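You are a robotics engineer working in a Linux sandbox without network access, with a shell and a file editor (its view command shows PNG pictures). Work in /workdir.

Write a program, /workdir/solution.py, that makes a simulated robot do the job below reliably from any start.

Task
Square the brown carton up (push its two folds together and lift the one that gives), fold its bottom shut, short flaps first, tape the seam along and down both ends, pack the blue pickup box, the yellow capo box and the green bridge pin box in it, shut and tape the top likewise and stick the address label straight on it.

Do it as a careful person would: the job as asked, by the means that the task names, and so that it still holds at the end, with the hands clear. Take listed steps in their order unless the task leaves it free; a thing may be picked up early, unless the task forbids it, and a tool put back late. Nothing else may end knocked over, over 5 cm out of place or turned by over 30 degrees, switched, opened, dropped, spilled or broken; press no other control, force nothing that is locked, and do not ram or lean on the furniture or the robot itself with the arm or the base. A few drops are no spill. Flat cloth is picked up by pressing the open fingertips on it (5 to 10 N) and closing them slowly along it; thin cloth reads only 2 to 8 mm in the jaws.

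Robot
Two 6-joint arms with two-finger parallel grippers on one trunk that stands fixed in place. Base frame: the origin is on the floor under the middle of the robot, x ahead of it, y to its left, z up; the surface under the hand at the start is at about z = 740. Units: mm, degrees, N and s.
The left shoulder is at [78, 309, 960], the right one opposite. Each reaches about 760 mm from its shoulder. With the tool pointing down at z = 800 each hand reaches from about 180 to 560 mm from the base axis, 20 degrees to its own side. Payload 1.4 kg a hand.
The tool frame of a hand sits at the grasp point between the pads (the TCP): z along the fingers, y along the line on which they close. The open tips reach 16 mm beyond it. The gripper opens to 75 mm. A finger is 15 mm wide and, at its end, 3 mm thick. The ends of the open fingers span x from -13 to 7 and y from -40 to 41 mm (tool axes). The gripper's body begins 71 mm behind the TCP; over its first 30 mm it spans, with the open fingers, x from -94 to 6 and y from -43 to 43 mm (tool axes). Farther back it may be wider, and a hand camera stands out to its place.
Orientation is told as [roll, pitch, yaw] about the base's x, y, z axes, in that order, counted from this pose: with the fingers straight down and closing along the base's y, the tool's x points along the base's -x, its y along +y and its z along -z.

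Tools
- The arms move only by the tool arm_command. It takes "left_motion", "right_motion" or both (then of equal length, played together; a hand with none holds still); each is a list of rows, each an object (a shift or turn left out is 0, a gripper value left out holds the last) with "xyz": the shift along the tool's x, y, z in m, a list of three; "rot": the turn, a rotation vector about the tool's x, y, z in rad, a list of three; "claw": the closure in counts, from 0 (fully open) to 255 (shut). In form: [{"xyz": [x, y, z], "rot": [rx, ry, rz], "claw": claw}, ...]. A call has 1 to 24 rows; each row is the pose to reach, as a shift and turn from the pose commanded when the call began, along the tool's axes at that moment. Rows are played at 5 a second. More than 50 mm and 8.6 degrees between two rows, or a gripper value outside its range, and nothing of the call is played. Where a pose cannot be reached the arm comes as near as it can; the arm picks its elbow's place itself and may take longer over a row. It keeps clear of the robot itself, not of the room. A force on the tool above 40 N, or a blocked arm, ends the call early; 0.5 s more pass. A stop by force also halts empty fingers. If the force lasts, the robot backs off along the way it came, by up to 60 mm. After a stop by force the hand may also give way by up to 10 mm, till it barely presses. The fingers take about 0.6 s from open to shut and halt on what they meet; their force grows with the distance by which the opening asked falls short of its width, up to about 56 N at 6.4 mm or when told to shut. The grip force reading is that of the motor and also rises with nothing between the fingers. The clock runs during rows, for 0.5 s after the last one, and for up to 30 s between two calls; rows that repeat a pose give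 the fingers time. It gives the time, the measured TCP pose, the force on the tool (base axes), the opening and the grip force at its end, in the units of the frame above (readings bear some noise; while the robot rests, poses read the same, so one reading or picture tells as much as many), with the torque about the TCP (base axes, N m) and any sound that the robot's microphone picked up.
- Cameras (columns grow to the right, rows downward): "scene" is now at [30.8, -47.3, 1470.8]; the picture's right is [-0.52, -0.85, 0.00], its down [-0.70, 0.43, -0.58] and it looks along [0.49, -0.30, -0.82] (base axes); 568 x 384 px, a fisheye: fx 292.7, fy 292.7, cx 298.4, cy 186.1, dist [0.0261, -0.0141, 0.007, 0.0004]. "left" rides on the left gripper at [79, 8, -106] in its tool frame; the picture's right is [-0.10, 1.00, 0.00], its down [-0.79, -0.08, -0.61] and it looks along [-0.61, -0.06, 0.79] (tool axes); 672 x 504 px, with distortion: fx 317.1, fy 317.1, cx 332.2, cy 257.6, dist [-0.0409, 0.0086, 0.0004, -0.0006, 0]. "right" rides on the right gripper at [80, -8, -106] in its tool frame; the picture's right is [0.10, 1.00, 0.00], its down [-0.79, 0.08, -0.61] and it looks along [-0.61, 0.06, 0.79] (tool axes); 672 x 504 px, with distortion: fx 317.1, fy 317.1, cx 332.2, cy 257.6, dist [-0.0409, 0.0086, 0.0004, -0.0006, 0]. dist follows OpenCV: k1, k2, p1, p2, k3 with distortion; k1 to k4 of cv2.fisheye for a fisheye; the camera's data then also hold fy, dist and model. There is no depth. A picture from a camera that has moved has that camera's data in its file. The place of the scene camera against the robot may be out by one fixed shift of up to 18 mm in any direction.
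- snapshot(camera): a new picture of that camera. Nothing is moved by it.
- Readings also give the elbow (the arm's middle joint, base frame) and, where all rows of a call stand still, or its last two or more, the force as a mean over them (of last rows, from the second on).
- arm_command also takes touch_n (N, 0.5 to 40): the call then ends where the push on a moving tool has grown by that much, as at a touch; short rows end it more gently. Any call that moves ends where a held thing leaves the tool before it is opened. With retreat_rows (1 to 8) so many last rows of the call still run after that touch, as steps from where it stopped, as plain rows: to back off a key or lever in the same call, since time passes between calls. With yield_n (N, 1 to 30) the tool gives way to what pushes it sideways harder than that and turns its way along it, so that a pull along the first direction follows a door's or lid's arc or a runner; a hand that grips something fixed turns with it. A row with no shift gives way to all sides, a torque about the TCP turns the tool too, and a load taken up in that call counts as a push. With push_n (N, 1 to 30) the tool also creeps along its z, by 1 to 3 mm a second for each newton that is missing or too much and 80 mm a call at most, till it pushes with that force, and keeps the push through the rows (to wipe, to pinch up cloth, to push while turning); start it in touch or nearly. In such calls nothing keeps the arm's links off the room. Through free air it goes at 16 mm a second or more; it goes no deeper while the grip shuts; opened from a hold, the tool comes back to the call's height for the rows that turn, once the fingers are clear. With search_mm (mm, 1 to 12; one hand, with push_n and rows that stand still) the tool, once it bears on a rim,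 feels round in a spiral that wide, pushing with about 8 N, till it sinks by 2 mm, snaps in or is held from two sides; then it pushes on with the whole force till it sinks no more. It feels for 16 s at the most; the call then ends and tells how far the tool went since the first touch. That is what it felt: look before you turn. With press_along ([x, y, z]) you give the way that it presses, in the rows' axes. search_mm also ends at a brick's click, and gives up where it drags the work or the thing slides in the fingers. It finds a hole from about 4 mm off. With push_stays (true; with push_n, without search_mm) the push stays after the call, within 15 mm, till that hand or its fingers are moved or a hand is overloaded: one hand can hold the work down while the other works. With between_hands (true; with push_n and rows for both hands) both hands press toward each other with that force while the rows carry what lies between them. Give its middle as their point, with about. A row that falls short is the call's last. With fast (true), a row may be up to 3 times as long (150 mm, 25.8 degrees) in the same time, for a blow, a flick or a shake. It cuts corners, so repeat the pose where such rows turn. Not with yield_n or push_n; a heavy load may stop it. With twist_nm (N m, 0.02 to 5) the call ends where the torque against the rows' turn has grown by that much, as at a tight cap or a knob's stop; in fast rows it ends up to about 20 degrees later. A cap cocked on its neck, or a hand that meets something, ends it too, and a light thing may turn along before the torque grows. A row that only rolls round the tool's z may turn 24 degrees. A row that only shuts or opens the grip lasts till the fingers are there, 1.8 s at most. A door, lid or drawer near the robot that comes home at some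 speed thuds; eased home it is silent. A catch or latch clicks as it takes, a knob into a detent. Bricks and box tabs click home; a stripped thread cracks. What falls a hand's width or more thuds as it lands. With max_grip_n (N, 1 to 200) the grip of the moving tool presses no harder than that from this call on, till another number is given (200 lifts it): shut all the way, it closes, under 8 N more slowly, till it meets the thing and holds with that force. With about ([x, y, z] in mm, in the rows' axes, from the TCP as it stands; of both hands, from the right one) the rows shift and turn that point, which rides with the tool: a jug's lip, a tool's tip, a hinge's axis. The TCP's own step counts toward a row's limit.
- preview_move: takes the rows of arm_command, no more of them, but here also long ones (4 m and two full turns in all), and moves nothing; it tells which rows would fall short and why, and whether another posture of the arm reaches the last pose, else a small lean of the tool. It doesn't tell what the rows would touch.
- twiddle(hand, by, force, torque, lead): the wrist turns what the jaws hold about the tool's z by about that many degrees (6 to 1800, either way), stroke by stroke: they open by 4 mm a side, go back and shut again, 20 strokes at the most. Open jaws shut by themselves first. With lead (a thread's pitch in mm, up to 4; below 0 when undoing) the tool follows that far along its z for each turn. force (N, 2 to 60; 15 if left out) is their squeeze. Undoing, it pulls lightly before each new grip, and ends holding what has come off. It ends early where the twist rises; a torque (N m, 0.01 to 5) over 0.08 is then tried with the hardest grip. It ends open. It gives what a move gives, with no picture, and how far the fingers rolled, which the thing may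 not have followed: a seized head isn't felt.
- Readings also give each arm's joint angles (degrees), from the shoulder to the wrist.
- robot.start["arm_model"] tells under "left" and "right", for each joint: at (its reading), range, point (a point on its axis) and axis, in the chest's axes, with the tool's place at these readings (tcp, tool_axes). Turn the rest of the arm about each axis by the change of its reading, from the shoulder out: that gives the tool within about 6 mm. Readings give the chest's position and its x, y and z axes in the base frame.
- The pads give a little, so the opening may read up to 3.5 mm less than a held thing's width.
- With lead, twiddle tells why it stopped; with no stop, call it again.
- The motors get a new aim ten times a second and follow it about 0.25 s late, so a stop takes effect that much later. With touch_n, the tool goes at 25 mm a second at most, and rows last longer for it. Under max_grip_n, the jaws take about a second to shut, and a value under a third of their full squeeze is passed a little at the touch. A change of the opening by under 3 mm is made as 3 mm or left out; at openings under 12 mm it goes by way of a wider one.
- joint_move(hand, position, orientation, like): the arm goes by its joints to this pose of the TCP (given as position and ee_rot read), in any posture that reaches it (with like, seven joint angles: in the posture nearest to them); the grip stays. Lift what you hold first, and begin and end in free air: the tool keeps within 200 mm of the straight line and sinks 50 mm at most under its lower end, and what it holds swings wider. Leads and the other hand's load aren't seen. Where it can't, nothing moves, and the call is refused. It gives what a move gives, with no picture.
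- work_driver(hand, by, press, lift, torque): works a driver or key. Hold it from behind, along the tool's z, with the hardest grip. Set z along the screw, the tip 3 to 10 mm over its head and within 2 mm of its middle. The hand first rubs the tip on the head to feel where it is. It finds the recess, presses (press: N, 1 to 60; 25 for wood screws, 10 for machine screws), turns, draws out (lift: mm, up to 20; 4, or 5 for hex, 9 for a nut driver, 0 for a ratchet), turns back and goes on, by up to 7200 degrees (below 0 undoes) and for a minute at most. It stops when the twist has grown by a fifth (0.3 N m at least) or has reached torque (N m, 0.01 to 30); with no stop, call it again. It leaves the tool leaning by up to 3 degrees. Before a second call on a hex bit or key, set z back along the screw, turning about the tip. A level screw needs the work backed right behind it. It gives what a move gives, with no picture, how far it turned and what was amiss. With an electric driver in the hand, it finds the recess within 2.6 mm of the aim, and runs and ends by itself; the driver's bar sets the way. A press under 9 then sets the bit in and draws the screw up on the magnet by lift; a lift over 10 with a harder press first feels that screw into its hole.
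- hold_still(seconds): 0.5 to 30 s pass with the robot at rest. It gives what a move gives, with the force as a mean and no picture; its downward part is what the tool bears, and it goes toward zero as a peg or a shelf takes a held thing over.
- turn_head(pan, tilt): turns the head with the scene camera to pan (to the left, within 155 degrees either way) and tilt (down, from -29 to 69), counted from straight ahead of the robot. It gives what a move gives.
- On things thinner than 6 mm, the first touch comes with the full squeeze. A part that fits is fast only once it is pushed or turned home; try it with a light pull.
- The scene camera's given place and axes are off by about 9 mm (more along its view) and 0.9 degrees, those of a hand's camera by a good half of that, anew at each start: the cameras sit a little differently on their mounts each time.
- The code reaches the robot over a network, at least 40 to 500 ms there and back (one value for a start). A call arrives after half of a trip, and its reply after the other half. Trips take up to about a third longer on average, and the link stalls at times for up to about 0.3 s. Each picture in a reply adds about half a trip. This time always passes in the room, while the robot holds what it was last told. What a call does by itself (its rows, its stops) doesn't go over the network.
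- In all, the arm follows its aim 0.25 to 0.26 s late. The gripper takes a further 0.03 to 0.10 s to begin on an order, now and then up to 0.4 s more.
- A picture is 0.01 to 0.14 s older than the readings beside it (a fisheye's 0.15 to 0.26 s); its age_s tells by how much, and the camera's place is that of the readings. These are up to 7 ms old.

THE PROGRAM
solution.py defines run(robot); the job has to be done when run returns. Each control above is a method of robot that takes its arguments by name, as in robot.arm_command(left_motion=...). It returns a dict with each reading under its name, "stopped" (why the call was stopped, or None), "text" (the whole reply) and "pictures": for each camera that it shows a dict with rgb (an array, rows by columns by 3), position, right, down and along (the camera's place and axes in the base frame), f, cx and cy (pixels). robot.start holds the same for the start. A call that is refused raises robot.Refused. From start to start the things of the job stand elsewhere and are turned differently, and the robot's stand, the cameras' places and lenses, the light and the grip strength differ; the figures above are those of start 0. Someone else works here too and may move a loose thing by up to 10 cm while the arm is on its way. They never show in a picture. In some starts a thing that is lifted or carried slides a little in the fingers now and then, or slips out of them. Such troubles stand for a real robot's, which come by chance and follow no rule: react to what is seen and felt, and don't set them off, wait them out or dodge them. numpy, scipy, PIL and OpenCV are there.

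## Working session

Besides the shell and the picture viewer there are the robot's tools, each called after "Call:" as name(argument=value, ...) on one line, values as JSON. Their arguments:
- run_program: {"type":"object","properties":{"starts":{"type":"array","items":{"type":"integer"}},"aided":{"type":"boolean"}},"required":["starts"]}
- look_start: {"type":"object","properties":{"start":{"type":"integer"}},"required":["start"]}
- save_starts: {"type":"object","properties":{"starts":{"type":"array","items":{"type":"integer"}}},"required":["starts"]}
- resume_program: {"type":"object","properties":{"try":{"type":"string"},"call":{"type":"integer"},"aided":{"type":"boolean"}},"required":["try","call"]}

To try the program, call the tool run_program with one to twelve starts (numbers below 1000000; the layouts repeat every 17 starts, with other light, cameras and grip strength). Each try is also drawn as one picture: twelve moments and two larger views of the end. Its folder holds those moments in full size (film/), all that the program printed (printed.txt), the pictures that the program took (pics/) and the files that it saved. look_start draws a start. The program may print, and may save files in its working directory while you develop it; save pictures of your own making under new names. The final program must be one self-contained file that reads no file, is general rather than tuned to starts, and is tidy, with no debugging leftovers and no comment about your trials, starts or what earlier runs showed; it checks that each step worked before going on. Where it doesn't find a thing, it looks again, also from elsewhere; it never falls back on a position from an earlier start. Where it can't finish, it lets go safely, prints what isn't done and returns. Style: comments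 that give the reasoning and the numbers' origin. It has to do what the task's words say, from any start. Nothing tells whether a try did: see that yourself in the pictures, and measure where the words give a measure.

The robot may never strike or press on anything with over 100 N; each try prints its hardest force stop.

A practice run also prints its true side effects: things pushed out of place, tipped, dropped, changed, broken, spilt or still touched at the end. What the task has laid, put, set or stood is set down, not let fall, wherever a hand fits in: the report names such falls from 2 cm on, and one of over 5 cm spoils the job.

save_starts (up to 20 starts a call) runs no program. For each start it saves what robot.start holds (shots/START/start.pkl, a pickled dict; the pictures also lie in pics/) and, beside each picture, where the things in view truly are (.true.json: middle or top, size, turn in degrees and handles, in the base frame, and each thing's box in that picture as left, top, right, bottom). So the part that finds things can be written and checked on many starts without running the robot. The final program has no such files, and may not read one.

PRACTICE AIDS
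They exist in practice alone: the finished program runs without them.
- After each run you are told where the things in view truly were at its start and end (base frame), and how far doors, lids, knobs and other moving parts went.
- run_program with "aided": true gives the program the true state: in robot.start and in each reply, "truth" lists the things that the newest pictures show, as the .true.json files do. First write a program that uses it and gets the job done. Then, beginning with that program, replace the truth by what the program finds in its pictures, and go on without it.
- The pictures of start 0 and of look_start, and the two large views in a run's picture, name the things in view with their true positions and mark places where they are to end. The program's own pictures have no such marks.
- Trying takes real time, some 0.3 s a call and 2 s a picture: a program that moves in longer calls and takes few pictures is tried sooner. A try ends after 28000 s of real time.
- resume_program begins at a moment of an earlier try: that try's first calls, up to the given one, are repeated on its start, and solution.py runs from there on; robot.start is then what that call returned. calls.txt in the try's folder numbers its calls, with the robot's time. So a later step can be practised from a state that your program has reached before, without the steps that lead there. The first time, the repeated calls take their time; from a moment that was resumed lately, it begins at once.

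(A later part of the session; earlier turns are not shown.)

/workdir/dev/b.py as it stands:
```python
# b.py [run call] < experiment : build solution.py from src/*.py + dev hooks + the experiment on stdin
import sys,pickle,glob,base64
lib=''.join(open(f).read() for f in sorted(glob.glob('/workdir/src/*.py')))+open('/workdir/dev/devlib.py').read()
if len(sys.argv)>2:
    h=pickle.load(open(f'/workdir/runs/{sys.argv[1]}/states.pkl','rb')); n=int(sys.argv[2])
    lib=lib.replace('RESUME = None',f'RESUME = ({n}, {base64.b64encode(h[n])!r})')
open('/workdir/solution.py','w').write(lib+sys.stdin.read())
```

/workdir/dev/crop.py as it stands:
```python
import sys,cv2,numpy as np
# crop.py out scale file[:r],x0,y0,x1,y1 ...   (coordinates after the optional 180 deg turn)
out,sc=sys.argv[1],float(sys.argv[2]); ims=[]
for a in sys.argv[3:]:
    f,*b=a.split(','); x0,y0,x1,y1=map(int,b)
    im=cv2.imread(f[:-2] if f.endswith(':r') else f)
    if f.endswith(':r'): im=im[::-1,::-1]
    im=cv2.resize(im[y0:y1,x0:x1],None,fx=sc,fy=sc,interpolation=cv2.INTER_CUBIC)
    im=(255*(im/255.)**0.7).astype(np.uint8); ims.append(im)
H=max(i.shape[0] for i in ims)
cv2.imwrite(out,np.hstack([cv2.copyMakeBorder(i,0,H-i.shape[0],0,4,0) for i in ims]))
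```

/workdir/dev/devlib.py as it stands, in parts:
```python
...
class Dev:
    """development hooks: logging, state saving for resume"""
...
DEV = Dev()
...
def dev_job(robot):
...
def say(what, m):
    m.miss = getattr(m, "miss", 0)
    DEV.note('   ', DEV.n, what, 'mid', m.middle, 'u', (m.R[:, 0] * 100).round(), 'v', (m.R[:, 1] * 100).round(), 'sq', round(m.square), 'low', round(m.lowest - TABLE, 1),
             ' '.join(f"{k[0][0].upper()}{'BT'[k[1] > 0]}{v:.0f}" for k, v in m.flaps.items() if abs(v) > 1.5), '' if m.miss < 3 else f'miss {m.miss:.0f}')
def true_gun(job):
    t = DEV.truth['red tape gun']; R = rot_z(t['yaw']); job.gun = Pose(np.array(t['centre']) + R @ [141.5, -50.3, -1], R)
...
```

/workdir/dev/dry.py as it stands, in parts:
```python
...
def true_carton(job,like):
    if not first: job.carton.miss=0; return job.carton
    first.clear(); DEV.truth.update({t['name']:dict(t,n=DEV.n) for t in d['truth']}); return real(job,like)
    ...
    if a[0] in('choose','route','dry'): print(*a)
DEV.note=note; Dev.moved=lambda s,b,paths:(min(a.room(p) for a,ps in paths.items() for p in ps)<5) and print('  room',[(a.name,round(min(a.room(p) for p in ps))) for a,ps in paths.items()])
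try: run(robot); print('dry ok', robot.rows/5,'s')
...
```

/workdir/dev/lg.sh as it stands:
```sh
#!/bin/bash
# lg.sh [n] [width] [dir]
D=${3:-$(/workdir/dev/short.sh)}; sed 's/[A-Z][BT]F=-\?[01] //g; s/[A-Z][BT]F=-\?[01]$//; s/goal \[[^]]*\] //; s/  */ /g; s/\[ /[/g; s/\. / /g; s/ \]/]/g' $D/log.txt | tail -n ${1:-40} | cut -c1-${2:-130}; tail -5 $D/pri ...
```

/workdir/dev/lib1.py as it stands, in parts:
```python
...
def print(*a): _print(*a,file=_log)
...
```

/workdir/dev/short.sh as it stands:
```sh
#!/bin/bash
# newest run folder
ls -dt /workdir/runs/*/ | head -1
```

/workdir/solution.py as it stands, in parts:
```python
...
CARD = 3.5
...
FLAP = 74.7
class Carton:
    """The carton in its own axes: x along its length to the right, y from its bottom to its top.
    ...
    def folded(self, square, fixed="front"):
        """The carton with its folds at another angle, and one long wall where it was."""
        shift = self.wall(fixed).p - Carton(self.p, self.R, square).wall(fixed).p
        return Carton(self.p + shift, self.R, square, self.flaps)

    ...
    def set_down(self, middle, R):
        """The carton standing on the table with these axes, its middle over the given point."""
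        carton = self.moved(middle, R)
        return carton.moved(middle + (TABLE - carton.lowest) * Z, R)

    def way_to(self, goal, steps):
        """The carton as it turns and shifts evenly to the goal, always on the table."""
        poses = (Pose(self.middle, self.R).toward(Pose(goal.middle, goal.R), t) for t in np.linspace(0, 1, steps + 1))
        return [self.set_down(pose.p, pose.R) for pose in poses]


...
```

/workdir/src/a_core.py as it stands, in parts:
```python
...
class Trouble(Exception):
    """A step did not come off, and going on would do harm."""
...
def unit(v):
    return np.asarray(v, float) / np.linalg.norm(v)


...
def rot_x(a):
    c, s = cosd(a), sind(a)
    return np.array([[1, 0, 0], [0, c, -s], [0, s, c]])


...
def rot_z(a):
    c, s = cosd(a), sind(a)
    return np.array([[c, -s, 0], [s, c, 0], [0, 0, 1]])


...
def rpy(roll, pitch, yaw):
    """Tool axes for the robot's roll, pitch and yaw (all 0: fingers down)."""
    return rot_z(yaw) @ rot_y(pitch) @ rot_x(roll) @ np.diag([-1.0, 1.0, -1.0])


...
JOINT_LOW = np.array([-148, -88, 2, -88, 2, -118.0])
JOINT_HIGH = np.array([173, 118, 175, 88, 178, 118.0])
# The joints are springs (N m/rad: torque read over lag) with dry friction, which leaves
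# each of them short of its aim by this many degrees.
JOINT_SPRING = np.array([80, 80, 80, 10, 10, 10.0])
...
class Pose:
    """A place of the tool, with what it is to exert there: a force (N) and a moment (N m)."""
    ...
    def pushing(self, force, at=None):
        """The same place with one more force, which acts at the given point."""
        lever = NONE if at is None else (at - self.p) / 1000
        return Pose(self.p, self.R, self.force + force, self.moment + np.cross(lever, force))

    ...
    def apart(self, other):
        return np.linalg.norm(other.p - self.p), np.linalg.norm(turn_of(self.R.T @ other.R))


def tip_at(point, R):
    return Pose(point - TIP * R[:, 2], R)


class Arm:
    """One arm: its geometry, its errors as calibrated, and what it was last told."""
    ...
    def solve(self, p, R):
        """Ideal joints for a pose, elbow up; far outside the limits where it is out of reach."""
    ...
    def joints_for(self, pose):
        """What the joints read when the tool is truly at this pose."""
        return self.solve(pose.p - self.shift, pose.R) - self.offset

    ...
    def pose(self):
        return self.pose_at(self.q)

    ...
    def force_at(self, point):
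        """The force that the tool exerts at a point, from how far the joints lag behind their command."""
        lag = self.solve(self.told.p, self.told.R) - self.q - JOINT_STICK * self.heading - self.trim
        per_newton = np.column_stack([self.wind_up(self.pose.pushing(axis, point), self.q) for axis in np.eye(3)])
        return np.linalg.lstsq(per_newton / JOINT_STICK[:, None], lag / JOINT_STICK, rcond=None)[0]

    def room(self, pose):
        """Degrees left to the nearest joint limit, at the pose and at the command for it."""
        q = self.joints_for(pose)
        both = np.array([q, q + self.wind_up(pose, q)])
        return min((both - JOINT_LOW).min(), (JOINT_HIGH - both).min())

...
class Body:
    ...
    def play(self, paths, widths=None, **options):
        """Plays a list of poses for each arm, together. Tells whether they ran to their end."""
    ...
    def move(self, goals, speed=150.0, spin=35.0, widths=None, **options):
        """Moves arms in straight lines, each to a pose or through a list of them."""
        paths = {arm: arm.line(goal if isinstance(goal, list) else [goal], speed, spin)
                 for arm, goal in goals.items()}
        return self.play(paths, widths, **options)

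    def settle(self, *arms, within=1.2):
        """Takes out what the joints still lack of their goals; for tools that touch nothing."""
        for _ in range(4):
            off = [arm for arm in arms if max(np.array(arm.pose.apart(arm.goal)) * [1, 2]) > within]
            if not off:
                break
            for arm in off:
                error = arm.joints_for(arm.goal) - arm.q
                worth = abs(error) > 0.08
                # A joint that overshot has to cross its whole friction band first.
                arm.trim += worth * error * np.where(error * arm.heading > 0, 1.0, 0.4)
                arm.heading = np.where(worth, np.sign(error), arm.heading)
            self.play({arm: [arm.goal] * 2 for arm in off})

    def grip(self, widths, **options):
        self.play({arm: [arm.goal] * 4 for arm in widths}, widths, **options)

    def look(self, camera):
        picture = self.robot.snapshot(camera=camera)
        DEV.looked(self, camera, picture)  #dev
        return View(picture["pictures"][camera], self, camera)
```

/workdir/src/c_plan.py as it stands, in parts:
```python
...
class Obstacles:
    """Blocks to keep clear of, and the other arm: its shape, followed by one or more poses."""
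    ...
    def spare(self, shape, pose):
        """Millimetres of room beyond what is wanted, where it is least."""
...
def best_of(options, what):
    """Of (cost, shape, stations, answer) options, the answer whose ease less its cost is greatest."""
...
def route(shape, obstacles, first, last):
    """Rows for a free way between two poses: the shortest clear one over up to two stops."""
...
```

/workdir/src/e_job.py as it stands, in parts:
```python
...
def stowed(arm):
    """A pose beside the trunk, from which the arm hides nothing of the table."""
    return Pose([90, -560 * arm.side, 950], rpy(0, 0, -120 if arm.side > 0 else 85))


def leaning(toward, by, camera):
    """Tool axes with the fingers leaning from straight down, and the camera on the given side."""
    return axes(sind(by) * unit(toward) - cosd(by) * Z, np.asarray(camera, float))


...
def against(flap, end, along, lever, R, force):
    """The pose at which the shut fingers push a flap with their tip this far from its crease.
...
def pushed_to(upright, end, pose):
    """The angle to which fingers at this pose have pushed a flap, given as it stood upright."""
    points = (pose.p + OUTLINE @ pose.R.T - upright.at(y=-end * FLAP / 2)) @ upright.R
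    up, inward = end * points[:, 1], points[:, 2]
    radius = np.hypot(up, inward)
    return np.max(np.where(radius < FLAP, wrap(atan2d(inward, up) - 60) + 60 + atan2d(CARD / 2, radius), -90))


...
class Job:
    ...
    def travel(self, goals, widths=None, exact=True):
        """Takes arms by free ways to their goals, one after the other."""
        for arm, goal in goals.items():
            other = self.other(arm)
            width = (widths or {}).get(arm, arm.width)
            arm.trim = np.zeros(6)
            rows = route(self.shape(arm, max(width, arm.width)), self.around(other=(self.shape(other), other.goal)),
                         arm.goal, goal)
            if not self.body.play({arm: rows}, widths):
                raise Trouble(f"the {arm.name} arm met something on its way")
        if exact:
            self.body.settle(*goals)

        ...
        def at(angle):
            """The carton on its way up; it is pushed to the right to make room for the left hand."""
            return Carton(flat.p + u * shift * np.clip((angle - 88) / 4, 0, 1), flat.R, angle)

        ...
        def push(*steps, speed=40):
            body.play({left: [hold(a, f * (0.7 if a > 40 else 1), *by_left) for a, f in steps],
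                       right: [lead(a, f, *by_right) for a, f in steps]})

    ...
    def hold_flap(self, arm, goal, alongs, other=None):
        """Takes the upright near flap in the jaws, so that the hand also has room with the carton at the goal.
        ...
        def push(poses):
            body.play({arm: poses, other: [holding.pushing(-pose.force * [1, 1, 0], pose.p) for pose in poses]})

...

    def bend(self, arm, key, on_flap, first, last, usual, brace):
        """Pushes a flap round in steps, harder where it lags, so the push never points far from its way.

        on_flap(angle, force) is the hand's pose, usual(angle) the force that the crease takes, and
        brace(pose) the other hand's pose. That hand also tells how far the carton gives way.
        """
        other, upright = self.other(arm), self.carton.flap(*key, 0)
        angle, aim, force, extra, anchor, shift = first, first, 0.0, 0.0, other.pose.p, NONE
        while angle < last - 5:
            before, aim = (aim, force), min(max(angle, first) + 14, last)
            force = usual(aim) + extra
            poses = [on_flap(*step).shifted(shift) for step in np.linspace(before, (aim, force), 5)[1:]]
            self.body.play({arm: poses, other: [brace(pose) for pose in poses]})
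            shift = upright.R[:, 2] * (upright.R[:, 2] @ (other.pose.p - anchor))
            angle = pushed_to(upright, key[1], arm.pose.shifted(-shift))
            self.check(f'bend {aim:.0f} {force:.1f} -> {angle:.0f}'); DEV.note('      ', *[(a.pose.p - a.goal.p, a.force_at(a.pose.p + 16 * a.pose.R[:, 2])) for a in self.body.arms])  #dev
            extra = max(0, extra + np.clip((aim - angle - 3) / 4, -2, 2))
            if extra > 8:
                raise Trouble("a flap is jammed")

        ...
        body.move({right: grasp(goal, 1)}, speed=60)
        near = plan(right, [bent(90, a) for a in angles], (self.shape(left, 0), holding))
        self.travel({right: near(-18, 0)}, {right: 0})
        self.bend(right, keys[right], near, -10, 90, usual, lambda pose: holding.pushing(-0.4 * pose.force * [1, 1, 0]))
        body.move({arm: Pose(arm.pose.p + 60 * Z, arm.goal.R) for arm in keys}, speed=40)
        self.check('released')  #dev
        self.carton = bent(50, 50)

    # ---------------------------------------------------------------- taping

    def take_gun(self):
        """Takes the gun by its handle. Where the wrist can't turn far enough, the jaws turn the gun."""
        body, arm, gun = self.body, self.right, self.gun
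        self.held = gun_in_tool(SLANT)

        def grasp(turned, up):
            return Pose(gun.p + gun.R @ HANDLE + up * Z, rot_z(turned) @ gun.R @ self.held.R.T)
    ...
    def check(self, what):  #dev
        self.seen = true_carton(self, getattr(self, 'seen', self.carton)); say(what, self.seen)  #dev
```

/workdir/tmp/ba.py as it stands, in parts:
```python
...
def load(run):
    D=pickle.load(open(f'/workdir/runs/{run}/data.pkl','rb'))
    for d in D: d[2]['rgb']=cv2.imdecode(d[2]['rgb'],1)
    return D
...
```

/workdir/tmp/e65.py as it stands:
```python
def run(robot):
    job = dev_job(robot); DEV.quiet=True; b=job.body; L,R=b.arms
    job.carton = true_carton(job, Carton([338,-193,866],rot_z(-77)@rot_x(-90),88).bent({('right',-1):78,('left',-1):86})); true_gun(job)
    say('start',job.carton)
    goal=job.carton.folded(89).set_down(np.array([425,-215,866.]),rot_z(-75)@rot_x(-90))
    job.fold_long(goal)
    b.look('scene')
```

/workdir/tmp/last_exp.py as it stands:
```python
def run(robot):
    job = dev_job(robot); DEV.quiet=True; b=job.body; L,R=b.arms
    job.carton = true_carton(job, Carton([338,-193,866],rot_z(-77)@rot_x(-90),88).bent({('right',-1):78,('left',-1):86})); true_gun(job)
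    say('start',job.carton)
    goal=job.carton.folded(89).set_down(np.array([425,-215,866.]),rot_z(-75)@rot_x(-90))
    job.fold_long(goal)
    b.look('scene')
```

```bash
cd /workdir; python - <<'E'
s=open('dev/dry.py').read()
s=s.replace("DEV.note=note; Dev.moved=lambda s,b,paths:(min(a.room(p) for a,ps in paths.items() for p in ps)<5) and print('  room',[(a.name,round(min(a.room(p) for p in ps))) for a,ps in paths.items()])",
"""def moved(s,b,paths):
    for a in b.arms: a.q=a.joints_for(a.goal)
    if min(a.room(p) for a,ps in paths.items() for p in ps)<5: print('  room',[(a.name,round(min(a.room(p) for p in ps))) for a,ps in paths.items()])
DEV.note=note; Dev.moved=moved""")
open('dev/dry.py','w').write(s)
E
python dev/dry.py 050_start11 111 < tmp/e65.py
```

```text
choose fold a long flap 1.0 0.65 [60, 0, 0] 
choose hold a flap 0.12 -0.08 [65, 20, 18] station 3/4 room 1 q [   1.    7.   89.   87.   64. -104.] gap 68.9 block 16 [ 445.1 -287.6  920.8] ball [  7. -15.  16.   0.]
route right 0.0 6 [12. 13.] 
  room [('right', 5)]
route left 0.0 11 [13. -9.] [39, 44, 40, 36, 27, 20, 14, 18, 10, 2, -8]
  room [('right', 1)]
choose fold a long flap 1.0 0.72 [40, 15, 15] 
route right 0.0 7 [12.  6.] 
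  room [('right', 3)]
dry ok 23.4 s
```

Call:
resume_program(try="050_start11", call=111, aided=true)

```text
start 11: the program crashed; ended at 216 s after 32 calls; force stops 0; side effects: order carton front bottom is still touched; order carton back bottom is still touched; picture: runs/065_start11/film.png
truly, at the start (base frame, mm): brown carton middle [386.0, -157.0, 742.0], turned -86.0 degrees; blue pickup box middle [261.0, 81.0, 758.0], turned 111.0 degrees; brown carton inside top [342.0, -160.0, 818.0], turned -86.0 degrees; yellow capo box middle [411.0, 72.0, 754.0], turned 136.0 degrees; green bridge pin box middle [453.0, 190.0, 753.0], turned 128.0 degrees; address label middle [584.0, 97.0, 815.0], turned -85.0 degrees; knurled brass nut middle [256.0, 400.0, 756.0], turned -90.0 degrees; chrome dome knob middle [310.0, 410.0, 749.0], turned -90.0 degrees; knurled brass nut middle [256.0, 350.0, 756.0], turned -90.0 degrees; new potentiometer middle [363.0, 417.0, 758.0], turned -90.0 degrees; chrome dome knob middle [310.0, 350.0, 749.0], turned -90.0 degrees; nut rail middle [256.0, 350.0, 747.0], turned -90.0 degrees; brown carton left bottom flap middle [299.0, -128.0, 748.0], turned to 0.0 degrees (shut 90.0, open 0.0); brown carton front bottom flap middle [298.0, -163.0, 742.0], turned to 0.0 degrees (shut 90.0, open 0.0); new potentiometer middle [363.0, 349.0, 758.0], turned -90.0 degrees; knurled brass nut middle [256.0, 300.0, 756.0], turned -90.0 degrees
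truly, at the end (base frame, mm): brown carton middle [314.0, -242.0, 868.0], turned -73.0 degrees; blue pickup box middle [261.0, 81.0, 758.0], turned 111.0 degrees; brown carton inside top [388.0, -219.0, 912.0], turned -73.0 degrees; yellow capo box middle [411.0, 72.0, 754.0], turned 136.0 degrees; green bridge pin box middle [453.0, 190.0, 753.0], turned 128.0 degrees; address label middle [584.0, 97.0, 815.0], turned -85.0 degrees; brown carton front bottom flap middle [318.0, -240.0, 957.0], turned to 5.3 degrees (shut 90.0, open 0.0); brown carton back bottom flap middle [447.0, -197.0, 953.0], turned to 21.1 degrees (shut 90.0, open 0.0); brown carton back wall middle [460.0, -193.0, 867.0], turned to 88.7 degrees (shut 90.0, open 0.0); brown carton right bottom flap middle [409.0, -288.0, 922.0], turned to 78.9 degrees (shut 90.0, open 0.0); brown carton left bottom flap middle [366.0, -146.0, 916.0], turned to 86.2 degrees (shut 90.0, open 0.0); brown carton left wall middle [354.0, -111.0, 867.0], turned to 91.3 degrees (shut 90.0, open 0.0); brown carton right wall middle [420.0, -324.0, 868.0], turned to 91.3 degrees (shut 90.0, open 0.0); brown carton back top flap middle [459.0, -193.0, 778.0], turned to 0.8 degrees (shut 90.0, open 0.0); brown carton front top flap middle [314.0, -242.0, 779.0], turned to 0.7 degrees (shut 90.0, open 0.0); brown carton left top flap middle [353.0, -112.0, 782.0], turned to 1.1 degrees (shut 90.0, open 0.0)
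truly, parts that move: brown carton left bottom flap turns from 90 (shut) to 0 (open) degrees: 0 at the start, 0 to 88.4 on the way, 86.2 at the end; brown carton front bottom flap turns from 90 (shut) to 0 (open) degrees: 0 at the start, -2.1 to 5.4 on the way, 5.3 at the end; brown carton right bottom flap turns from 90 (shut) to 0 (open) degrees: 77.5 at the start, 77.4 to 81.6 on the way, 78.9 at the end; brown carton left wall turns from 90 (shut) to 0 (open) degrees: 88 at the start, 87.4 to 92.4 on the way, 91.3 at the end; brown carton back bottom flap turns from 90 (shut) to 0 (open) degrees: -5.9 at the start, -5.9 to 34.9 on the way, 21.1 at the end; brown carton right wall turns from 90 (shut) to 0 (open) degrees: 88 at the start, 87.4 to 92.4 on the way, 91.3 at the end; brown carton back wall turns from 90 (shut) to 0 (open) degrees: 92 at the start, 87.5 to 92.6 on the way, 88.7 at the end; brown carton left top flap turns from 90 (shut) to 0 (open) degrees: 1.2 at the start, 1.1 to 1.2 on the way, 1.1 at the end
Traceback (most recent call last):
  File "solution.py", line 1337, in run
    job.fold_long(goal)
    ~~~~~~~~~~~~~^^^^^^
  File "solution.py", line 1163, in fold_long
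    self.bend(left, keys[left], far, -10, 90, usual,
    ~~~~~~~~~^^^^^^^^^^^^^^^^^^^^^^^^^^^^^^^^^^^^^^^
  File "solution.py", line 1128, in bend
    raise Trouble("a flap is jammed")
<run_path>.Trouble: a flap is jammed
```

```bash
cd /workdir; dev/lg.sh 40 200 | head -40; ls runs/065_start11 | tr '\n' ' '
```

```text
 112 start mid [437.1 -167.9 866.4] u [26 -96 0.] v [0 -0 -100.] sq 88 low 0.8 RB78 BB-6 LB86 
choose fold a long flap 1.0 0.65 [60, 0, 0] 
choose hold a flap 0.12 -0.08 [65, 20, 18] station 3/4 room 1 q [1 7 89 87 64 -104.] gap 68.9 block 16 [445.1 -287.6 920.8] ball [7 -15 16 0.]
route right 0.0 6 [12 13.] 
 120 placed mid [426.6 -216.4 867.9] u [25 -97 0.] v [-1 -0 -100.] sq 88 low 1.7 FB-2 RB78 BB-6 LB86 
 120 plan mid [425 -215 865.5] u [26 -97 0.] v [0 0 -100.] sq 89 low 0.0 RB78 BB-6 LB86 
route left 0.0 11 [13 -9.] [39, 44, 40, 36, 27, 20, 14, 18, 10, 2, -8]
 127 bend 4 2.1 -> 4 mid [430.4 -218 869.4] u [27 -96 1.] v [1 -1 -100.] sq 88 low 2.3 RB77 BB2 LB86 
 (array([3.9, 2.5, -12]), array([0.1, -3.5, -1])) (array([2.2, -2 , 1]), array([1.9, 1.1, -0.1]))
 129 bend 18 5.8 -> 23 mid [429.9 -217.3 868.6] u [27 -96 2.] v [1 -2 -100.] sq 90 low 0.8 RB78 BB15 LB86 
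 (array([-0.3, 7.1, -19.1]), array([-2.2, -4.9, -4])) (array([3.6, -3.2, 0.7]), array([5 , 2.1, 0.9]))
 131 bend 37 8.0 -> 33 mid [427.3 -217.4 868.9] u [28 -96 2.] v [1 -2 -100.] sq 92 low 1.0 FT3 RB79 BB22 LB86 
 (array([11 , 9.7, -12.6]), array([-3.7, -7.1, -6.3])) (array([2.3, -4.8, 0.6]), array([6.7, 2.9, 0.3]))
 133 bend 47 8.8 -> 41 mid [423.4 -216.5 868.5] u [30 -95 2.] v [1 -2 -100.] sq 92 low 0.8 FT7 RB80 BB26 LB87 
 (array([12 , 10.4, -10]), array([-4.6, -6.8, -8.8])) (array([-0.2, -4.9, 0.5]), array([6.7, 2.8, 0.4]))
 135 bend 55 9.5 -> 53 mid [419.5 -216.7 868.3] u [28 -96 2.] v [0 -2 -100.] sq 92 low 0.7 RB81 BB33 LB88 
 (array([12.1, 9.1, -10]), array([-4.8, -5.4, -8.5])) (array([-3 , -5.7, 0.4]), array([6.5, 2.8, -0.2]))
 137 bend 67 9.3 -> 53 mid [417.8 -216.9 868.2] u [29 -96 2.] v [1 -2 -100.] sq 92 low 0.6 FT2 RB82 BB35 BT-2 LB88 
 (array([20.8, 9.3, -1.8]), array([-3.7, -5.4, -9.8])) (array([-5.6, -5.9, 0.1]), array([4.8, 2.4, 0]))
138 STOP stopped in row 4 (left hand): the arm was blocked; the commanded pose is now the measured one ["left joints allow a turn about the tool's z of: [100.0, -130.0]", "right joints allow a turn ab
 139 bend 67 11.3 -> 30 mid [410 -222.1 868.1] u [27 -96 2.] v [1 -2 -100.] sq 91 low 0.6 FB2 RB81 BB24 BT-2 LB86 
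 (array([0., 0., 0.]), array([-0., 0., 0.])) (array([0., 0., 0.]), array([0., 0., -0.]))
140 STOP stopped in row 7 (left hand): the arm was blocked; the commanded pose is now the measured one ["left joints allow a turn about the tool's z of: [100.0, -130.0]", "right joints allow a turn ab
 141 bend 44 13.3 -> 29 mid [392.2 -218.3 867.1] u [26 -97 0.] v [-1 -0 -100.] sq 91 low 1.0 FB5 RB80 BB22 LB86 
 (array([0., 0., 0.]), array([-0., 0., 0.])) (array([0., 0., 0.]), array([-0., 0., 0.]))
142 STOP stopped in row 7 (left hand): the arm was blocked; the commanded pose is now the measured one ["left joints allow a turn about the tool's z of: [100.0, -130.0]", "right joints allow a turn ab
 143 bend 43 15.2 -> 31 mid [386.9 -217.3 867.3] u [30 -95 0.] v [-1 -1 -100.] sq 91 low 0.8 FB5 RB79 BB21 LB86 
 (array([0., 0., 0.]), array([-0., 0., 0.])) (array([0., 0., 0.]), array([-0., 0., -0.]))
              lambda pose: grasp(goal).pushing(-pose.force * [1, 1, 0], np.r_[pose.p[:2], hinge[2]]))
              ^^^^^^^^^^^^^^^^^^^^^^^^^^^^^^^^^^^^^^^^^^^^^^^^^^^^^^^^^^^^^^^^^^^^^^^^^^^^^^^^^^^^^^^
  File "solution.py", line 1128, in bend
    raise Trouble("a flap is jammed")
<run_path>.Trouble: a flap is jammed
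calls.txt film film.png log.txt p112.pkl p120.pkl p127.pkl p129.pkl p131.pkl p133.pkl p135.pkl p137.pkl p139.pkl p141.pkl p143.pkl pics printed.txt solution.py states.pkl v112s.jpg v120s.jpg v127s.jpg v129s.jpg v131s.jpg v133s.jpg v135s.jpg v137s.jpg v139s.jpg v141s.jpg v143s.jpg 
```

```bash
cd /workdir; cd runs/065_start11; python ../../dev/crop.py ../../tmp/a.png 2.2 v127s.jpg,190,90,400,290 v133s.jpg,190,90,400,290 v137s.jpg,190,90,400,290; ls film; sed -n 1,3p calls.txt | cut -c1-200
```

```text
00_175s.png
01_176s.png
02_187s.png
03_198s.png
04_200s.png
05_202s.png
06_204s.png
07_206s.png
08_208s.png
09_213s.png
10_216s.png
11_216s.png
1 1.5 s turn_head
2 5.8 s arm_command
3 6.1 s snapshot
```

View /workdir/tmp/a.png

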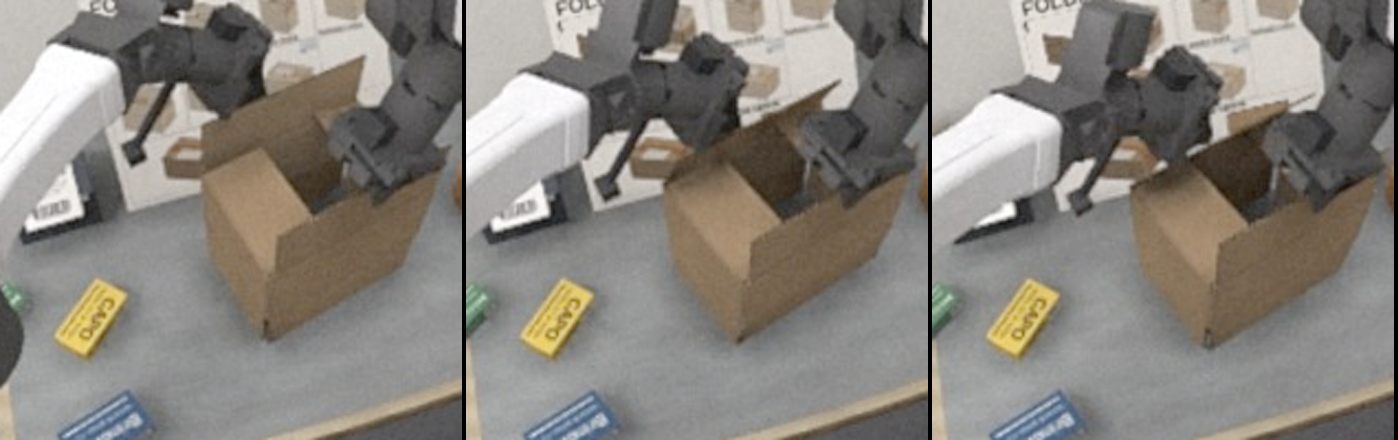

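```bash
cd /workdir; cat > tmp/t.py <<'E'
from off import *
h=pickle.load(open('/workdir/runs/065_start11/states.pkl','rb'))
A=Arm('left')
np.set_printoptions(precision=2,suppress=True,linewidth=200)
for n in sorted(h):
    if n<120 or n>134: continue
    d=pickle.loads(h[n])['arms'][0]
    for k,x in d.items(): setattr(A,k,Pose(**x[1]) if isinstance(x,tuple) and isinstance(x[0],str) else x)
    qt=A.solve(A.told.p,A.told.R); qg=A.joints_for(A.goal)
    print(n,'q',A.q.round(1),'goal-q',qg-A.q,'told-q',qt-A.q,'head',A.heading,'trim',A.trim,'F',A.goal.force)
E
dev/py tmp/t.py
```

```text
121 q [ 38.3  64.1  24.7  33.1  59.5 -18.8] goal-q [ 0.21  1.31 -1.69  2.21  0.06 -0.01] told-q [ 0.04  1.93 -2.25  1.79 -0.42 -0.37] head [-0.84  1.   -1.   -1.   -1.   -1.  ] trim [0. 0. 0. 0. 0. 0.] F [0. 0. 0.]
122 q [ 38.6  67.3  19.2  37.2  59.2 -18.9] goal-q [-0.05 -1.93  3.87 -1.98  0.4   0.15] told-q [ 0.23  0.01  1.63 -0.67 -0.08 -0.21] head [ 1.  1. -1.  1. -1. -1.] trim [ 0.08  1.31 -1.69  0.89  0.    0.  ] F [0. 0. 0.]
123 q [ 38.6  64.8  25.   33.6  59.5 -18.4] goal-q [-0.07  0.66 -1.98  1.67  0.06 -0.38] told-q [ 0.22  0.58 -1.56  1.34  0.7   0.04] head [ 1. -1.  1. -1.  1.  1.] trim [ 0.08  0.54 -0.14  0.09  0.16  0.06] F [0. 0. 0.]
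124 q [ 38.7  64.6  24.7  34.5  59.9 -18.7] goal-q [-0.11  0.77 -1.69  0.81 -0.34 -0.08] told-q [ 0.18  2.2  -3.18  1.99  0.3  -0.53] head [ 1.  1. -1.  1.  1. -1.] trim [ 0.08  0.81 -0.93  0.76  0.16 -0.09] F [0. 0. 0.]
125 q [ 38.4  66.1  21.6  35.7  59.5 -18.7] goal-q [ 0.13 -0.64  1.4  -0.42  0.07 -0.05] told-q [-0.03  1.56 -1.78  1.58 -0.39 -0.5 ] head [-1.  1. -1.  1. -1. -1.] trim [ 0.04  1.58 -2.62  1.57  0.02 -0.09] F [0. 0. 0.]
126 q [ 40.3  59.4  33.6  32.2  61.2 -17.6] goal-q [ 0.4  -3.36  4.96 -3.72  0.1   0.28] told-q [ 1.42 -1.79  3.39 -0.48 -0.55  0.95] head [ 1. -1.  1. -1.  1.  1.] trim [ 0.04  1.58 -2.62  1.57  0.02 -0.09] F [-1.92 -0.52 -1.5 ]
128 q [ 41.6  53.5  45.4  27.2  61.8 -16.4] goal-q [ 0.62 -1.89  1.26 -2.94  0.72  0.04] told-q [ 2.83  0.58  0.47  3.48 -1.85  1.39] head [ 1. -1.  1. -1.  1.  1.] trim [ 0.04  1.58 -2.62  1.57  0.02 -0.09] F [-4.76 -1.28 -3.69]
130 q [ 43.   48.6  55.5  20.3  64.2 -15.4] goal-q [ 1.32 -2.14  2.46 -2.67  0.07  0.38] told-q [ 4.1   0.82  2.15  5.48 -3.65  2.1 ] head [ 1. -1.  1. -1.  1.  1.] trim [ 0.04  1.58 -2.62  1.57  0.02 -0.09] F [-6.11 -1.64 -4.87]
132 q [ 43.5  45.8  61.4  16.3  64.5 -14.7] goal-q [ 1.56 -1.58  1.59 -1.79  0.47  0.13] told-q [ 4.31  2.2   1.9   8.9  -3.73  2.05] head [ 1. -1.  1. -1.  1.  1.] trim [ 0.04  1.58 -2.62  1.57  0.02 -0.09] F [-5.78 -1.55 -6.42]
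134 q [ 44.6  44.3  64.9  14.3  66.  -14.5] goal-q [ 1.23 -1.74  2.11 -2.35 -0.5   0.43] told-q [ 3.76  2.64  2.84  9.53 -3.96  2.18] head [ 1. -1.  1. -1.  1.  1.] trim [ 0.04  1.58 -2.62  1.57  0.02 -0.09] F [-5.3  -1.42 -7.81]
```

```bash
cd /workdir
python - <<'E'
import re
s=open('src/a_core.py').read()
s=s.replace("""JOINT_HIGH = np.array([173, 118, 175, 88, 178, 118.0])
""","""JOINT_HIGH = np.array([173, 118, 175, 88, 178, 118.0])
JOINT_LOW[2] = 20       # the elbow is straight at 14 degrees, and near there the arm is hard to steer
""")
s=s.replace("""        for _ in range(4):
            off = [arm for arm in arms if max(np.array(arm.pose.apart(arm.goal)) * [1, 2]) > within]
            if not off:
                break
            for arm in off:
                error = arm.joints_for(arm.goal) - arm.q
                worth = abs(error) > 0.08
""","""        for attempt in range(5):
            off = [arm for arm in arms if max(np.array(arm.pose.apart(arm.goal)) * [1, 2]) > within]
            if not off:
                break
            for arm in off if attempt else ():      # the first time, they may only be late
                error = arm.joints_for(arm.goal) - arm.q
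                worth = abs(error) > 0.08
""")
open('src/a_core.py','w').write(s)

s=open('src/e_job.py').read()
a=s.index("    def bend(self"); b=s.index("    # ---------------------------------------------------------------- taping")
s=s[:a]+'''    def crease(self, side):
        """Squeezes a folded short flap against its wall, so that it stays down by itself.

        A crease keeps about half of its greatest bend. The jaws stand astride the wall, so the carton
        feels no push.
        """
        body, arm, carton, end = self.body, self.right, self.carton, self.carton.upper_end
        wall, key = carton.wall(side), (side, end)
        far = wall.R[:, 0] * np.sign(wall.R[0, 0])
        hinge = carton.flap(*key, 0).at(y=-end * FLAP / 2)

        def astride(depth, gap, width, lean, across):
            tip = hinge + across * far - depth * Z + (width / 2 - CARD / 2 - gap) * wall.R[:, 2]
            return tip_at(tip, leaning(far, lean, -far))

        shape, around = self.shape(arm, 52), self.around(without=[key])
        how = best_of([(how[0] / 100 + abs(how[1]) / 200, shape,
                        [(astride(depth, 5, 52, *how), around) for depth in (-50, 30)] + [(astride(30, 0, 10, *how), around)], how)
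                       for how in itertools.product((0, 8, 16, 24), range(-30, 31, 10))], "crease a flap")
        self.travel({arm: astride(-50, 6, 52, *how)}, {arm: 52})
        body.move({arm: [astride(depth, 6, 52, *how).pushing(-force * Z) for depth, force in ((-25, 0), (0, 7), (15, 7), (30, 6))]}, speed=35)
        def note(what):  #dev
            self.check(what); tip = arm.pose.p + 16 * arm.pose.R[:, 2]  #dev
            DEV.note('      ', arm.pose.p - arm.goal.p, 'F', arm.force_at(tip), 'tip', (tip - self.seen.flap(*key, 0).at(y=-end * FLAP / 2)) @ wall.R, arm.width)  #dev
        note('down')  #dev
        for width, force in ((36, 5), (22, 4), (10, 3)):
            body.move({arm: astride(30, 0, width, *how).pushing(-force * Z)}, speed=20, widths={arm: width})
            note('pinch')  #dev
        body.move({arm: astride(30, 6, 52, *how).pushing(-2 * Z)}, speed=40, widths={arm: 52})
        body.move({arm: astride(-40, 6, 52, *how)}, speed=60)
        note('creased')  #dev
        self.carton = carton.bent({key: 88})

    def fold_long(self):
        """Folds both long flaps at once, so that the two pushes cancel: the far one with the right hand."""
        body, carton, end = self.body, self.carton, self.carton.upper_end
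        keys = {self.left: (carton.near_side, end), self.right: (carton.far_side, end)}

        def on_flap(arm, angle, force, lean, heading, roll):
            flap, toward = carton.flap(*keys[arm], angle), rot_z(heading) @ unit((carton.middle - arm.base) * [1, 1, 0])
            along = -arm.side * np.sign(flap.R[1, 0]) * np.interp(angle, (30, 80), (0, 14))
            return against(flap, end, along, np.interp(angle, (30, 80), (56, 60)),
                           leaning(toward, lean, -toward) @ rot_z(roll), force)

        def bent(angle):
            return carton.bent(dict.fromkeys(keys.values(), max(angle, 0)))

        angles, hows = (-18, 15, 50, 90), {}
        for arm, key in keys.items():
            other, shape = self.other(arm), self.shape(arm, 0)
            near = [self.around(bent(a), [key], hows.get(other) and (self.shape(other, 0), on_flap(other, a, 0, *hows[other])[0]))
                    for a in angles]
            hows[arm] = best_of([(abs(how[0] - 35) / 80 + abs(how[1]) / 100 + abs(on_flap(arm, 0, 0, *how)[1] - 0.7) / 1.5, shape,
                                  [(on_flap(arm, a, 8 * (a > 0), *how)[0], around) for a, around in zip(angles, near)], how)
                                 for how in itertools.product((20, 30, 40, 50, 60), range(-45, 46, 15), range(-90, 91, 15))],
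                                "fold a long flap")
        self.travel({arm: on_flap(arm, -18, 0, *how)[0] for arm, how in hows.items()}, dict.fromkeys(hows, 0))
        # In steps, and harder where the flaps lag, so that the push never points far from their way.
        angle, aim, force, extra = -10, -10, 0.0, 0.0
        while angle < 85:
            before, aim = (aim, force), min(max(angle, -10) + 14, 90)
            force = np.interp(aim, (0, 22, 45), (1, 6, 7.5)) + extra
            body.play({arm: [on_flap(arm, *step, *how)[0] for step in np.linspace(before, (aim, force), 5)[1:]]
                       for arm, how in hows.items()})
            angles = [pushed_to(carton.flap(*key, 0), end, arm.pose) for arm, key in keys.items()]
            angle = np.mean(angles)
            self.check(f'bend {aim:.0f} {force:.1f} -> {np.round(angles)}'); DEV.note('      ', *[(a.pose.p - a.goal.p, a.force_at(a.pose.p + 16 * a.pose.R[:, 2])) for a in self.body.arms])  #dev
            extra = max(0, extra + np.clip((aim - angle - 3) / 4, -2, 2))
            if extra > 6:
                raise Trouble("the long flaps are jammed")
        body.move({arm: Pose(arm.pose.p + 60 * Z, arm.goal.R) for arm in keys}, speed=40)
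        self.check('released')  #dev
        self.carton = bent(50)

'''+s[b:]
open('src/e_job.py','w').write(s)
E
cat > tmp/e66.py <<'E'
def run(robot):
    job = dev_job(robot); DEV.quiet=True; b=job.body; L,R=b.arms
    job.carton = true_carton(job, Carton([338,-193,866],rot_z(-77)@rot_x(-90),88).bent({('right',-1):78,('left',-1):86})); true_gun(job)
    say('start',job.carton)
    goal=job.carton.folded(89).set_down(np.array([425,-210,866.]),rot_z(-75)@rot_x(-90))
    job.travel({L:stowed(L)},exact=False)
    grasp=job.hold_flap(R,goal,(88,75,60,45))
    b.play({R:[grasp(c) for c in job.carton.way_to(goal,10)]}); b.settle(R,within=2)
    b.grip({R:24}); b.move({R:grasp(goal,1)},speed=60)
    job.carton=true_carton(job,goal); say('placed',job.carton)
    job.crease('right'); job.crease('left')
    job.carton=true_carton(job,job.carton)
    job.fold_long()
    b.look('scene')
E
python dev/dry.py 050_start11 111 < tmp/e66.py
```

```text
route left 0.0 32 [ 2. 13.] 
choose hold a flap 0.65 0.2 [90, 88, 18] 
route right 0.0 1 [12. 13.] 
choose crease a flap 1.0 0.82 [8, -20] 
route right 0.0 14 [13 13] 
choose crease a flap 1.0 0.82 [8, -20] 
route right 0.0 6 [13 13] 
choose fold a long flap 1.0 0.93 [40, 0, -45] 
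choose fold a long flap 1.0 0.45 [40, 45, 30] 
route left -44.1 40 [ 13. -44.] [184, 198, 197, 198, 200, 200, 201, 201, 201, 200, 199, 198, 196, 194, 192, 189, 186, 183, 179, 174, 170, 165, 160, 154, 148, 123, 91, 62, 39, 22, 2, -12, -12, -14, -12, -12, -26, -37, -45, -43]
TROUBLE no free way for the left arm
```

```bash
cd /workdir; python - <<'E'
s=open('src/e_job.py').read()
s=s.replace('''            width = (widths or {}).get(arm, arm.width)
            arm.trim = np.zeros(6)
            rows = route(self.shape(arm, max(width, arm.width)), self.around(other=(self.shape(other), other.goal)),
                         arm.goal, goal)
            if not self.body.play({arm: rows}, widths):
''','''            shape = self.shape(arm, max((widths or {}).get(arm, 0), arm.width))
            if arm is next(iter(goals)) and len(goals) > 1 and Obstacles([], (self.shape(other), other.goal)).spare(shape, goal) < -3:
                self.travel({other: ready(other)}, exact=False)
            arm.trim = np.zeros(6)
            rows = route(shape, self.around(other=(self.shape(other), other.goal)), arm.goal, goal)
            if not self.body.play({arm: rows + rows[-1:]}, widths):
''')
s=s.replace('''def leaning(toward''','''def ready(arm):
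    """A pose high above the arm's own side of the table."""
    return Pose([290, -420 * arm.side, 1050], rpy(0, -15, -25 * arm.side))


def leaning(toward''')
open('src/e_job.py','w').write(s)
E
python dev/dry.py 050_start11 111 < tmp/e66.py
```

```text
route left 0.0 32 [ 2. 13.] 
choose hold a flap 0.65 0.2 [90, 88, 18] 
route right 0.0 1 [12. 13.] 
choose crease a flap 1.0 0.82 [8, -20] 
route right 0.0 14 [13 13] 
choose crease a flap 1.0 0.82 [8, -20] 
route right 0.0 6 [13 13] 
choose fold a long flap 1.0 0.93 [40, 0, -45] 
choose fold a long flap 1.0 0.45 [40, 45, 30] 
route right 0.0 13 [13 13] 
route left 0.0 37 [13.  9.] 
route right 0.0 14 [13.  3.] 
dry ok 48.2 s
```

Call:
resume_program(try="050_start11", call=111, aided=true)

```text
start 11: the program ran to its end; ended at 289 s after 81 calls; force stops 0; side effects: none; picture: runs/066_start11/film.png
truly, at the start (base frame, mm): brown carton middle [386.0, -157.0, 742.0], turned -86.0 degrees; blue pickup box middle [261.0, 81.0, 758.0], turned 111.0 degrees; brown carton inside top [342.0, -160.0, 818.0], turned -86.0 degrees; yellow capo box middle [411.0, 72.0, 754.0], turned 136.0 degrees; green bridge pin box middle [453.0, 190.0, 753.0], turned 128.0 degrees; address label middle [584.0, 97.0, 815.0], turned -85.0 degrees; knurled brass nut middle [256.0, 400.0, 756.0], turned -90.0 degrees; chrome dome knob middle [310.0, 410.0, 749.0], turned -90.0 degrees; knurled brass nut middle [256.0, 350.0, 756.0], turned -90.0 degrees; new potentiometer middle [363.0, 417.0, 758.0], turned -90.0 degrees; chrome dome knob middle [310.0, 350.0, 749.0], turned -90.0 degrees; nut rail middle [256.0, 350.0, 747.0], turned -90.0 degrees; brown carton left bottom flap middle [299.0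, -128.0, 748.0], turned to 0.0 degrees (shut 90.0, open 0.0); brown carton front bottom flap middle [298.0, -163.0, 742.0], turned to 0.0 degrees (shut 90.0, open 0.0); new potentiometer middle [363.0, 349.0, 758.0], turned -90.0 degrees; knurled brass nut middle [256.0, 300.0, 756.0], turned -90.0 degrees
truly, at the end (base frame, mm): brown carton middle [293.0, -181.0, 866.0], turned -98.0 degrees; blue pickup box middle [261.0, 81.0, 758.0], turned 111.0 degrees; brown carton inside top [369.0, -192.0, 911.0], turned -98.0 degrees; yellow capo box middle [411.0, 72.0, 754.0], turned 136.0 degrees; green bridge pin box middle [453.0, 190.0, 753.0], turned 128.0 degrees; address label middle [584.0, 97.0, 815.0], turned -85.0 degrees; brown carton back bottom flap middle [433.0, -207.0, 954.0], turned to 16.1 degrees (shut 90.0, open 0.0); brown carton front bottom flap middle [322.0, -186.0, 940.0], turned to 52.5 degrees (shut 90.0, open 0.0); brown carton left bottom flap middle [377.0, -122.0, 909.0], turned to 96.3 degrees (shut 90.0, open 0.0); brown carton back wall middle [444.0, -209.0, 866.0], turned to 92.5 degrees (shut 90.0, open 0.0); brown carton right bottom flap middle [359.0, -269.0, 909.0], turned to 96.1 degrees (shut 90.0, open 0.0); brown carton left wall middle [384.0, -84.0, 866.0], turned to 87.5 degrees (shut 90.0, open 0.0); brown carton right wall middle [353.0, -306.0, 866.0], turned to 87.5 degrees (shut 90.0, open 0.0); brown carton back top flap middle [444.0, -209.0, 778.0], turned to -1.1 degrees (shut 90.0, open 0.0); brown carton left top flap middle [384.0, -85.0, 782.0], turned to 1.1 degrees (shut 90.0, open 0.0); brown carton front top flap middle [294.0, -182.0, 778.0], turned to 1.8 degrees (shut 90.0, open 0.0)
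truly, parts that move: brown carton left bottom flap turns from 90 (shut) to 0 (open) degrees: 0 at the start, 0 to 172 on the way, 96.3 at the end; brown carton front bottom flap turns from 90 (shut) to 0 (open) degrees: 0 at the start, -1.6 to 90.5 on the way, 52.5 at the end; brown carton right bottom flap turns from 90 (shut) to 0 (open) degrees: 77.5 at the start, 77.3 to 172 on the way, 96.1 at the end; brown carton left wall turns from 90 (shut) to 0 (open) degrees: 88 at the start, 87.4 to 88.3 on the way, 87.5 at the end; brown carton back bottom flap turns from 90 (shut) to 0 (open) degrees: -5.9 at the start, -5.9 to 32.1 on the way, 16.1 at the end; brown carton right wall turns from 90 (shut) to 0 (open) degrees: 88 at the start, 87.4 to 88.3 on the way, 87.5 at the end; brown carton back wall turns from 90 (shut) to 0 (open) degrees: 92 at the start, 91.7 to 92.6 on the way, 92.5 at the end; brown carton left top flap turns from 90 (shut) to 0 (open) degrees: 1.2 at the start, 1.1 to 1.2 on the way, 1.1 at the end
```

```bash
cd /workdir; dev/lg.sh 70 190 | grep -v route
```

```text
 112 start mid [437.1 -167.9 866.4] u [26 -96 0.] v [0 -0 -100.] sq 88 low 0.8 RB78 BB-6 LB86 
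choose hold a flap 0.65 0.2 [90, 88, 18] 
 130 placed mid [429.6 -204.8 866.3] u [26 -97 -0.] v [-0 0 -100.] sq 87 low 0.7 RB77 BB-6 LB86 
choose crease a flap 1.0 0.82 [8, -20] 
 136 down mid [429.6 -204.8 866.3] u [26 -97 -0.] v [-0 0 -100.] sq 87 low 0.7 RB132 BB-6 LB86 
 [-7.8 -0.1 -8.5] F [-0.3 0 -1.5] tip [-27.9 38.4 19.8] 51.6
 138 pinch mid [428.2 -200 866.2] u [26 -96 -0.] v [-0 0 -100.] sq 87 low 0.6 RB141 BB-6 LB86 
 [-8 -0.9 -8.6] F [-0.4 0.2 -0.4] tip [-28.7 38.4 12] 36.0
139 STOP stopped in row 2 (right hand): the held thing left the tool; the commanded pose is now the measured one ["right joints allow a turn about the tool's z of: [130.0, -110.0]"]
 140 pinch mid [427.1 -197.6 866.2] u [27 -96 -0.] v [0 0 -100.] sq 87 low 0.6 RB155 BB-6 LB86 
 [0 0 0.] F [-0 0 -0.] tip [-28.1 37.5 4.9] 22.0
 142 pinch mid [429.5 -199.3 866.2] u [27 -96 -0.] v [-0 0 -100.] sq 87 low 0.6 RB166 BB-6 LB86 
 [-5.8 1.5 -7.2] F [0.1 -0.3 0.2] tip [-28.8 37.1 0.7] 8.4
 145 creased mid [430.2 -207.5 866.2] u [29 -96 0.] v [0 -0 -100.] sq 87 low 0.7 RB96 BB-6 LB86 
 [-2.3 -0.8 -4.4] F [-0.5 0.1 2.5] tip [-26.6 -35.5 20.4] 52.4
choose crease a flap 1.0 0.82 [8, -20] 
 153 down mid [430.1 -207.8 866.2] u [29 -96 0.] v [0 -0 -100.] sq 87 low 0.7 RB96 BB-6 LB138 
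 [-3.4 -1.8 -8.2] F [0.7 0.2 -3.4] tip [20.1 38.1 16.3] 52.4
 155 pinch mid [427.8 -207.1 866.2] u [27 -96 -0.] v [0 0 -100.] sq 87 low 0.6 RB96 BB-6 LB143 
 [-3.3 -3.6 -8.7] F [0.5 0.4 -2.1] tip [21 38.7 17.3] 36.4
 157 pinch mid [428.7 -207.5 866.5] u [24 -97 -0.] v [-0 0 -100.] sq 87 low 0.8 RB96 BB-6 LB154 
 [-0.5 -4.9 -8.4] F [0.3 0.9 -1.8] tip [22.6 38.9 11.8] 19.6
158 STOP stopped in row 2 (right hand): the held thing left the tool; the commanded pose is now the measured one ["right joints allow a turn about the tool's z of: [100.0, -140.0]"]
 159 pinch mid [428.5 -208.6 866.5] u [25 -97 -0.] v [-0 0 -100.] sq 87 low 0.7 RB96 BB-6 LB172 
 [0 0 0.] F [0 0 0.] tip [21.4 37.4 4.7] 8.4
 162 creased mid [424.8 -199.9 866.2] u [22 -97 -0.] v [0 0 -100.] sq 87 low 0.6 RB96 BB-6 LB97 
 [-0.2 0 -1.8] F [0.1 0.1 0.6] tip [20.4 -38.3 24.1] 51.6
choose fold a long flap 1.0 0.93 [40, 0, -45] 
choose fold a long flap 1.0 0.46 [40, 45, 45] 
171 TEXT ['left hand out of reach, approached as far as the arm can: row 1 (row 1: the arm would meet the other arm; short by 4.0 mm and 1.0 degrees)']
 173 bend 4 1.9 -> [-2 10.] mid [412.5 -198.9 866.2] u [17 -99 0.] v [-0 -0 -100.] sq 88 low 0.5 FB5 RB96 LB96 
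 (array([-1.2, 4.4, 10.3]), array([2.9, -2.7, -4])) (array([-4.1, 2.8, -14.3]), array([-2.4, -2.2, 2.1]))
 175 bend 18 5.1 -> [12 29.] mid [413.4 -198.4 866.3] u [13 -99 -0.] v [0 0 -100.] sq 88 low 0.7 FB16 RB96 BB18 LB96 
 (array([-5.4, 5.6, 7.5]), array([5.7, -2.1, -5])) (array([-7.3, 1.7, -18.1]), array([-4.3, -2.7, 1.4]))
 177 bend 35 6.8 -> [30 50.] mid [406.3 -200.8 866.3] u [8 -100 0.] v [-0 -0 -100.] sq 87 low 0.8 FB39 FT2 RB96 BB24 LB96 
 (array([-7.3, 5.1, 2]), array([6.3, -0.1, -4.9])) (array([-3.9, -0.1, -16]), array([-6.3, -2.5, -0.6]))
 179 bend 54 7.5 -> [55 58.] mid [397.9 -199.4 866] u [4 -100 -0.] v [-0 0 -100.] sq 87 low 0.5 FB65 FT4 RB96 BB26 BT-2 LB96 
 (array([-9.3, 3.7, -6.1]), array([5.2, 0.6, -5.5])) (array([2.6, 6.3, -7.3]), array([-6.6, -4.3, -3]))
 181 bend 70 7.5 -> [79 61.] mid [396.6 -199.6 866.1] u [4 -100 0.] v [0 -0 -100.] sq 87 low 0.7 FB83 FT4 RB96 BB29 BT-3 LB96 
 (array([-10.2, 2.4, -9.7]), array([3.3, 1 , -6.2])) (array([9.8, 11.9, 3.9]), array([-5 , -4.7, -6.1]))
 183 bend 84 7.5 -> [92 69.] mid [395 -199.6 866.1] u [4 -100 0.] v [0 -0 -100.] sq 87 low 0.6 FB90 FT6 RB96 BB31 BT-3 LB96 
 (array([-13.3, 1.7, -6.9]), array([2.4, 0.1, -7])) (array([16.2, 11 , 10.3]), array([-3.6, -3.7, -7.8]))
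 185 bend 90 7.6 -> [93 75.] mid [395.2 -199.6 866] u [4 -100 0.] v [0 -0 -100.] sq 87 low 0.6 FB90 FT6 RB96 BB32 BT-3 LB96 
 (array([-14.6, 1.5, -2.1]), array([2 , -0.6, -8.3])) (array([20.3, 9.6, 11.5]), array([-3.5, -3.4, -7.9]))
 187 bend 90 8.4 -> [93 76.] mid [395.1 -199.6 866] u [4 -100 0.] v [0 -0 -100.] sq 87 low 0.5 FB90 FT6 RB96 BB32 BT-3 LB96 
 (array([-14.7, 1.6, -2.3]), array([1.9, -0.5, -9])) (array([20.1, 9.1, 10.6]), array([-3.4, -3.2, -8.8]))
 189 bend 90 9.0 -> [94 76.] mid [395 -199.6 866] u [4 -100 0.] v [0 -0 -100.] sq 87 low 0.6 FB90 FT6 RB96 BB32 BT-3 LB96 
 (array([-14.8, 1.8, -2.9]), array([1.8, -0.3, -9.5])) (array([20.3, 9.1, 10]), array([-3.6, -3.4, -9]))
 191 released mid [368.2 -195.2 866.2] u [-14 -99 -0.] v [0 0 -100.] sq 88 low 0.5 FB52 FT2 RB96 BB16 LB96 
```

```bash
cd /workdir; cd runs/066_start11; python ../../dev/crop.py ../../tmp/a.png 2.2 v173s.jpg,190,90,400,290 v177s.jpg,190,90,400,290 v185s.jpg,190,90,400,290; ls film
```

```text
00_175s.png
01_196s.png
02_217s.png
03_220s.png
04_238s.png
05_241s.png
06_247s.png
07_271s.png
08_276s.png
09_282s.png
10_286s.png
11_289s.png
```

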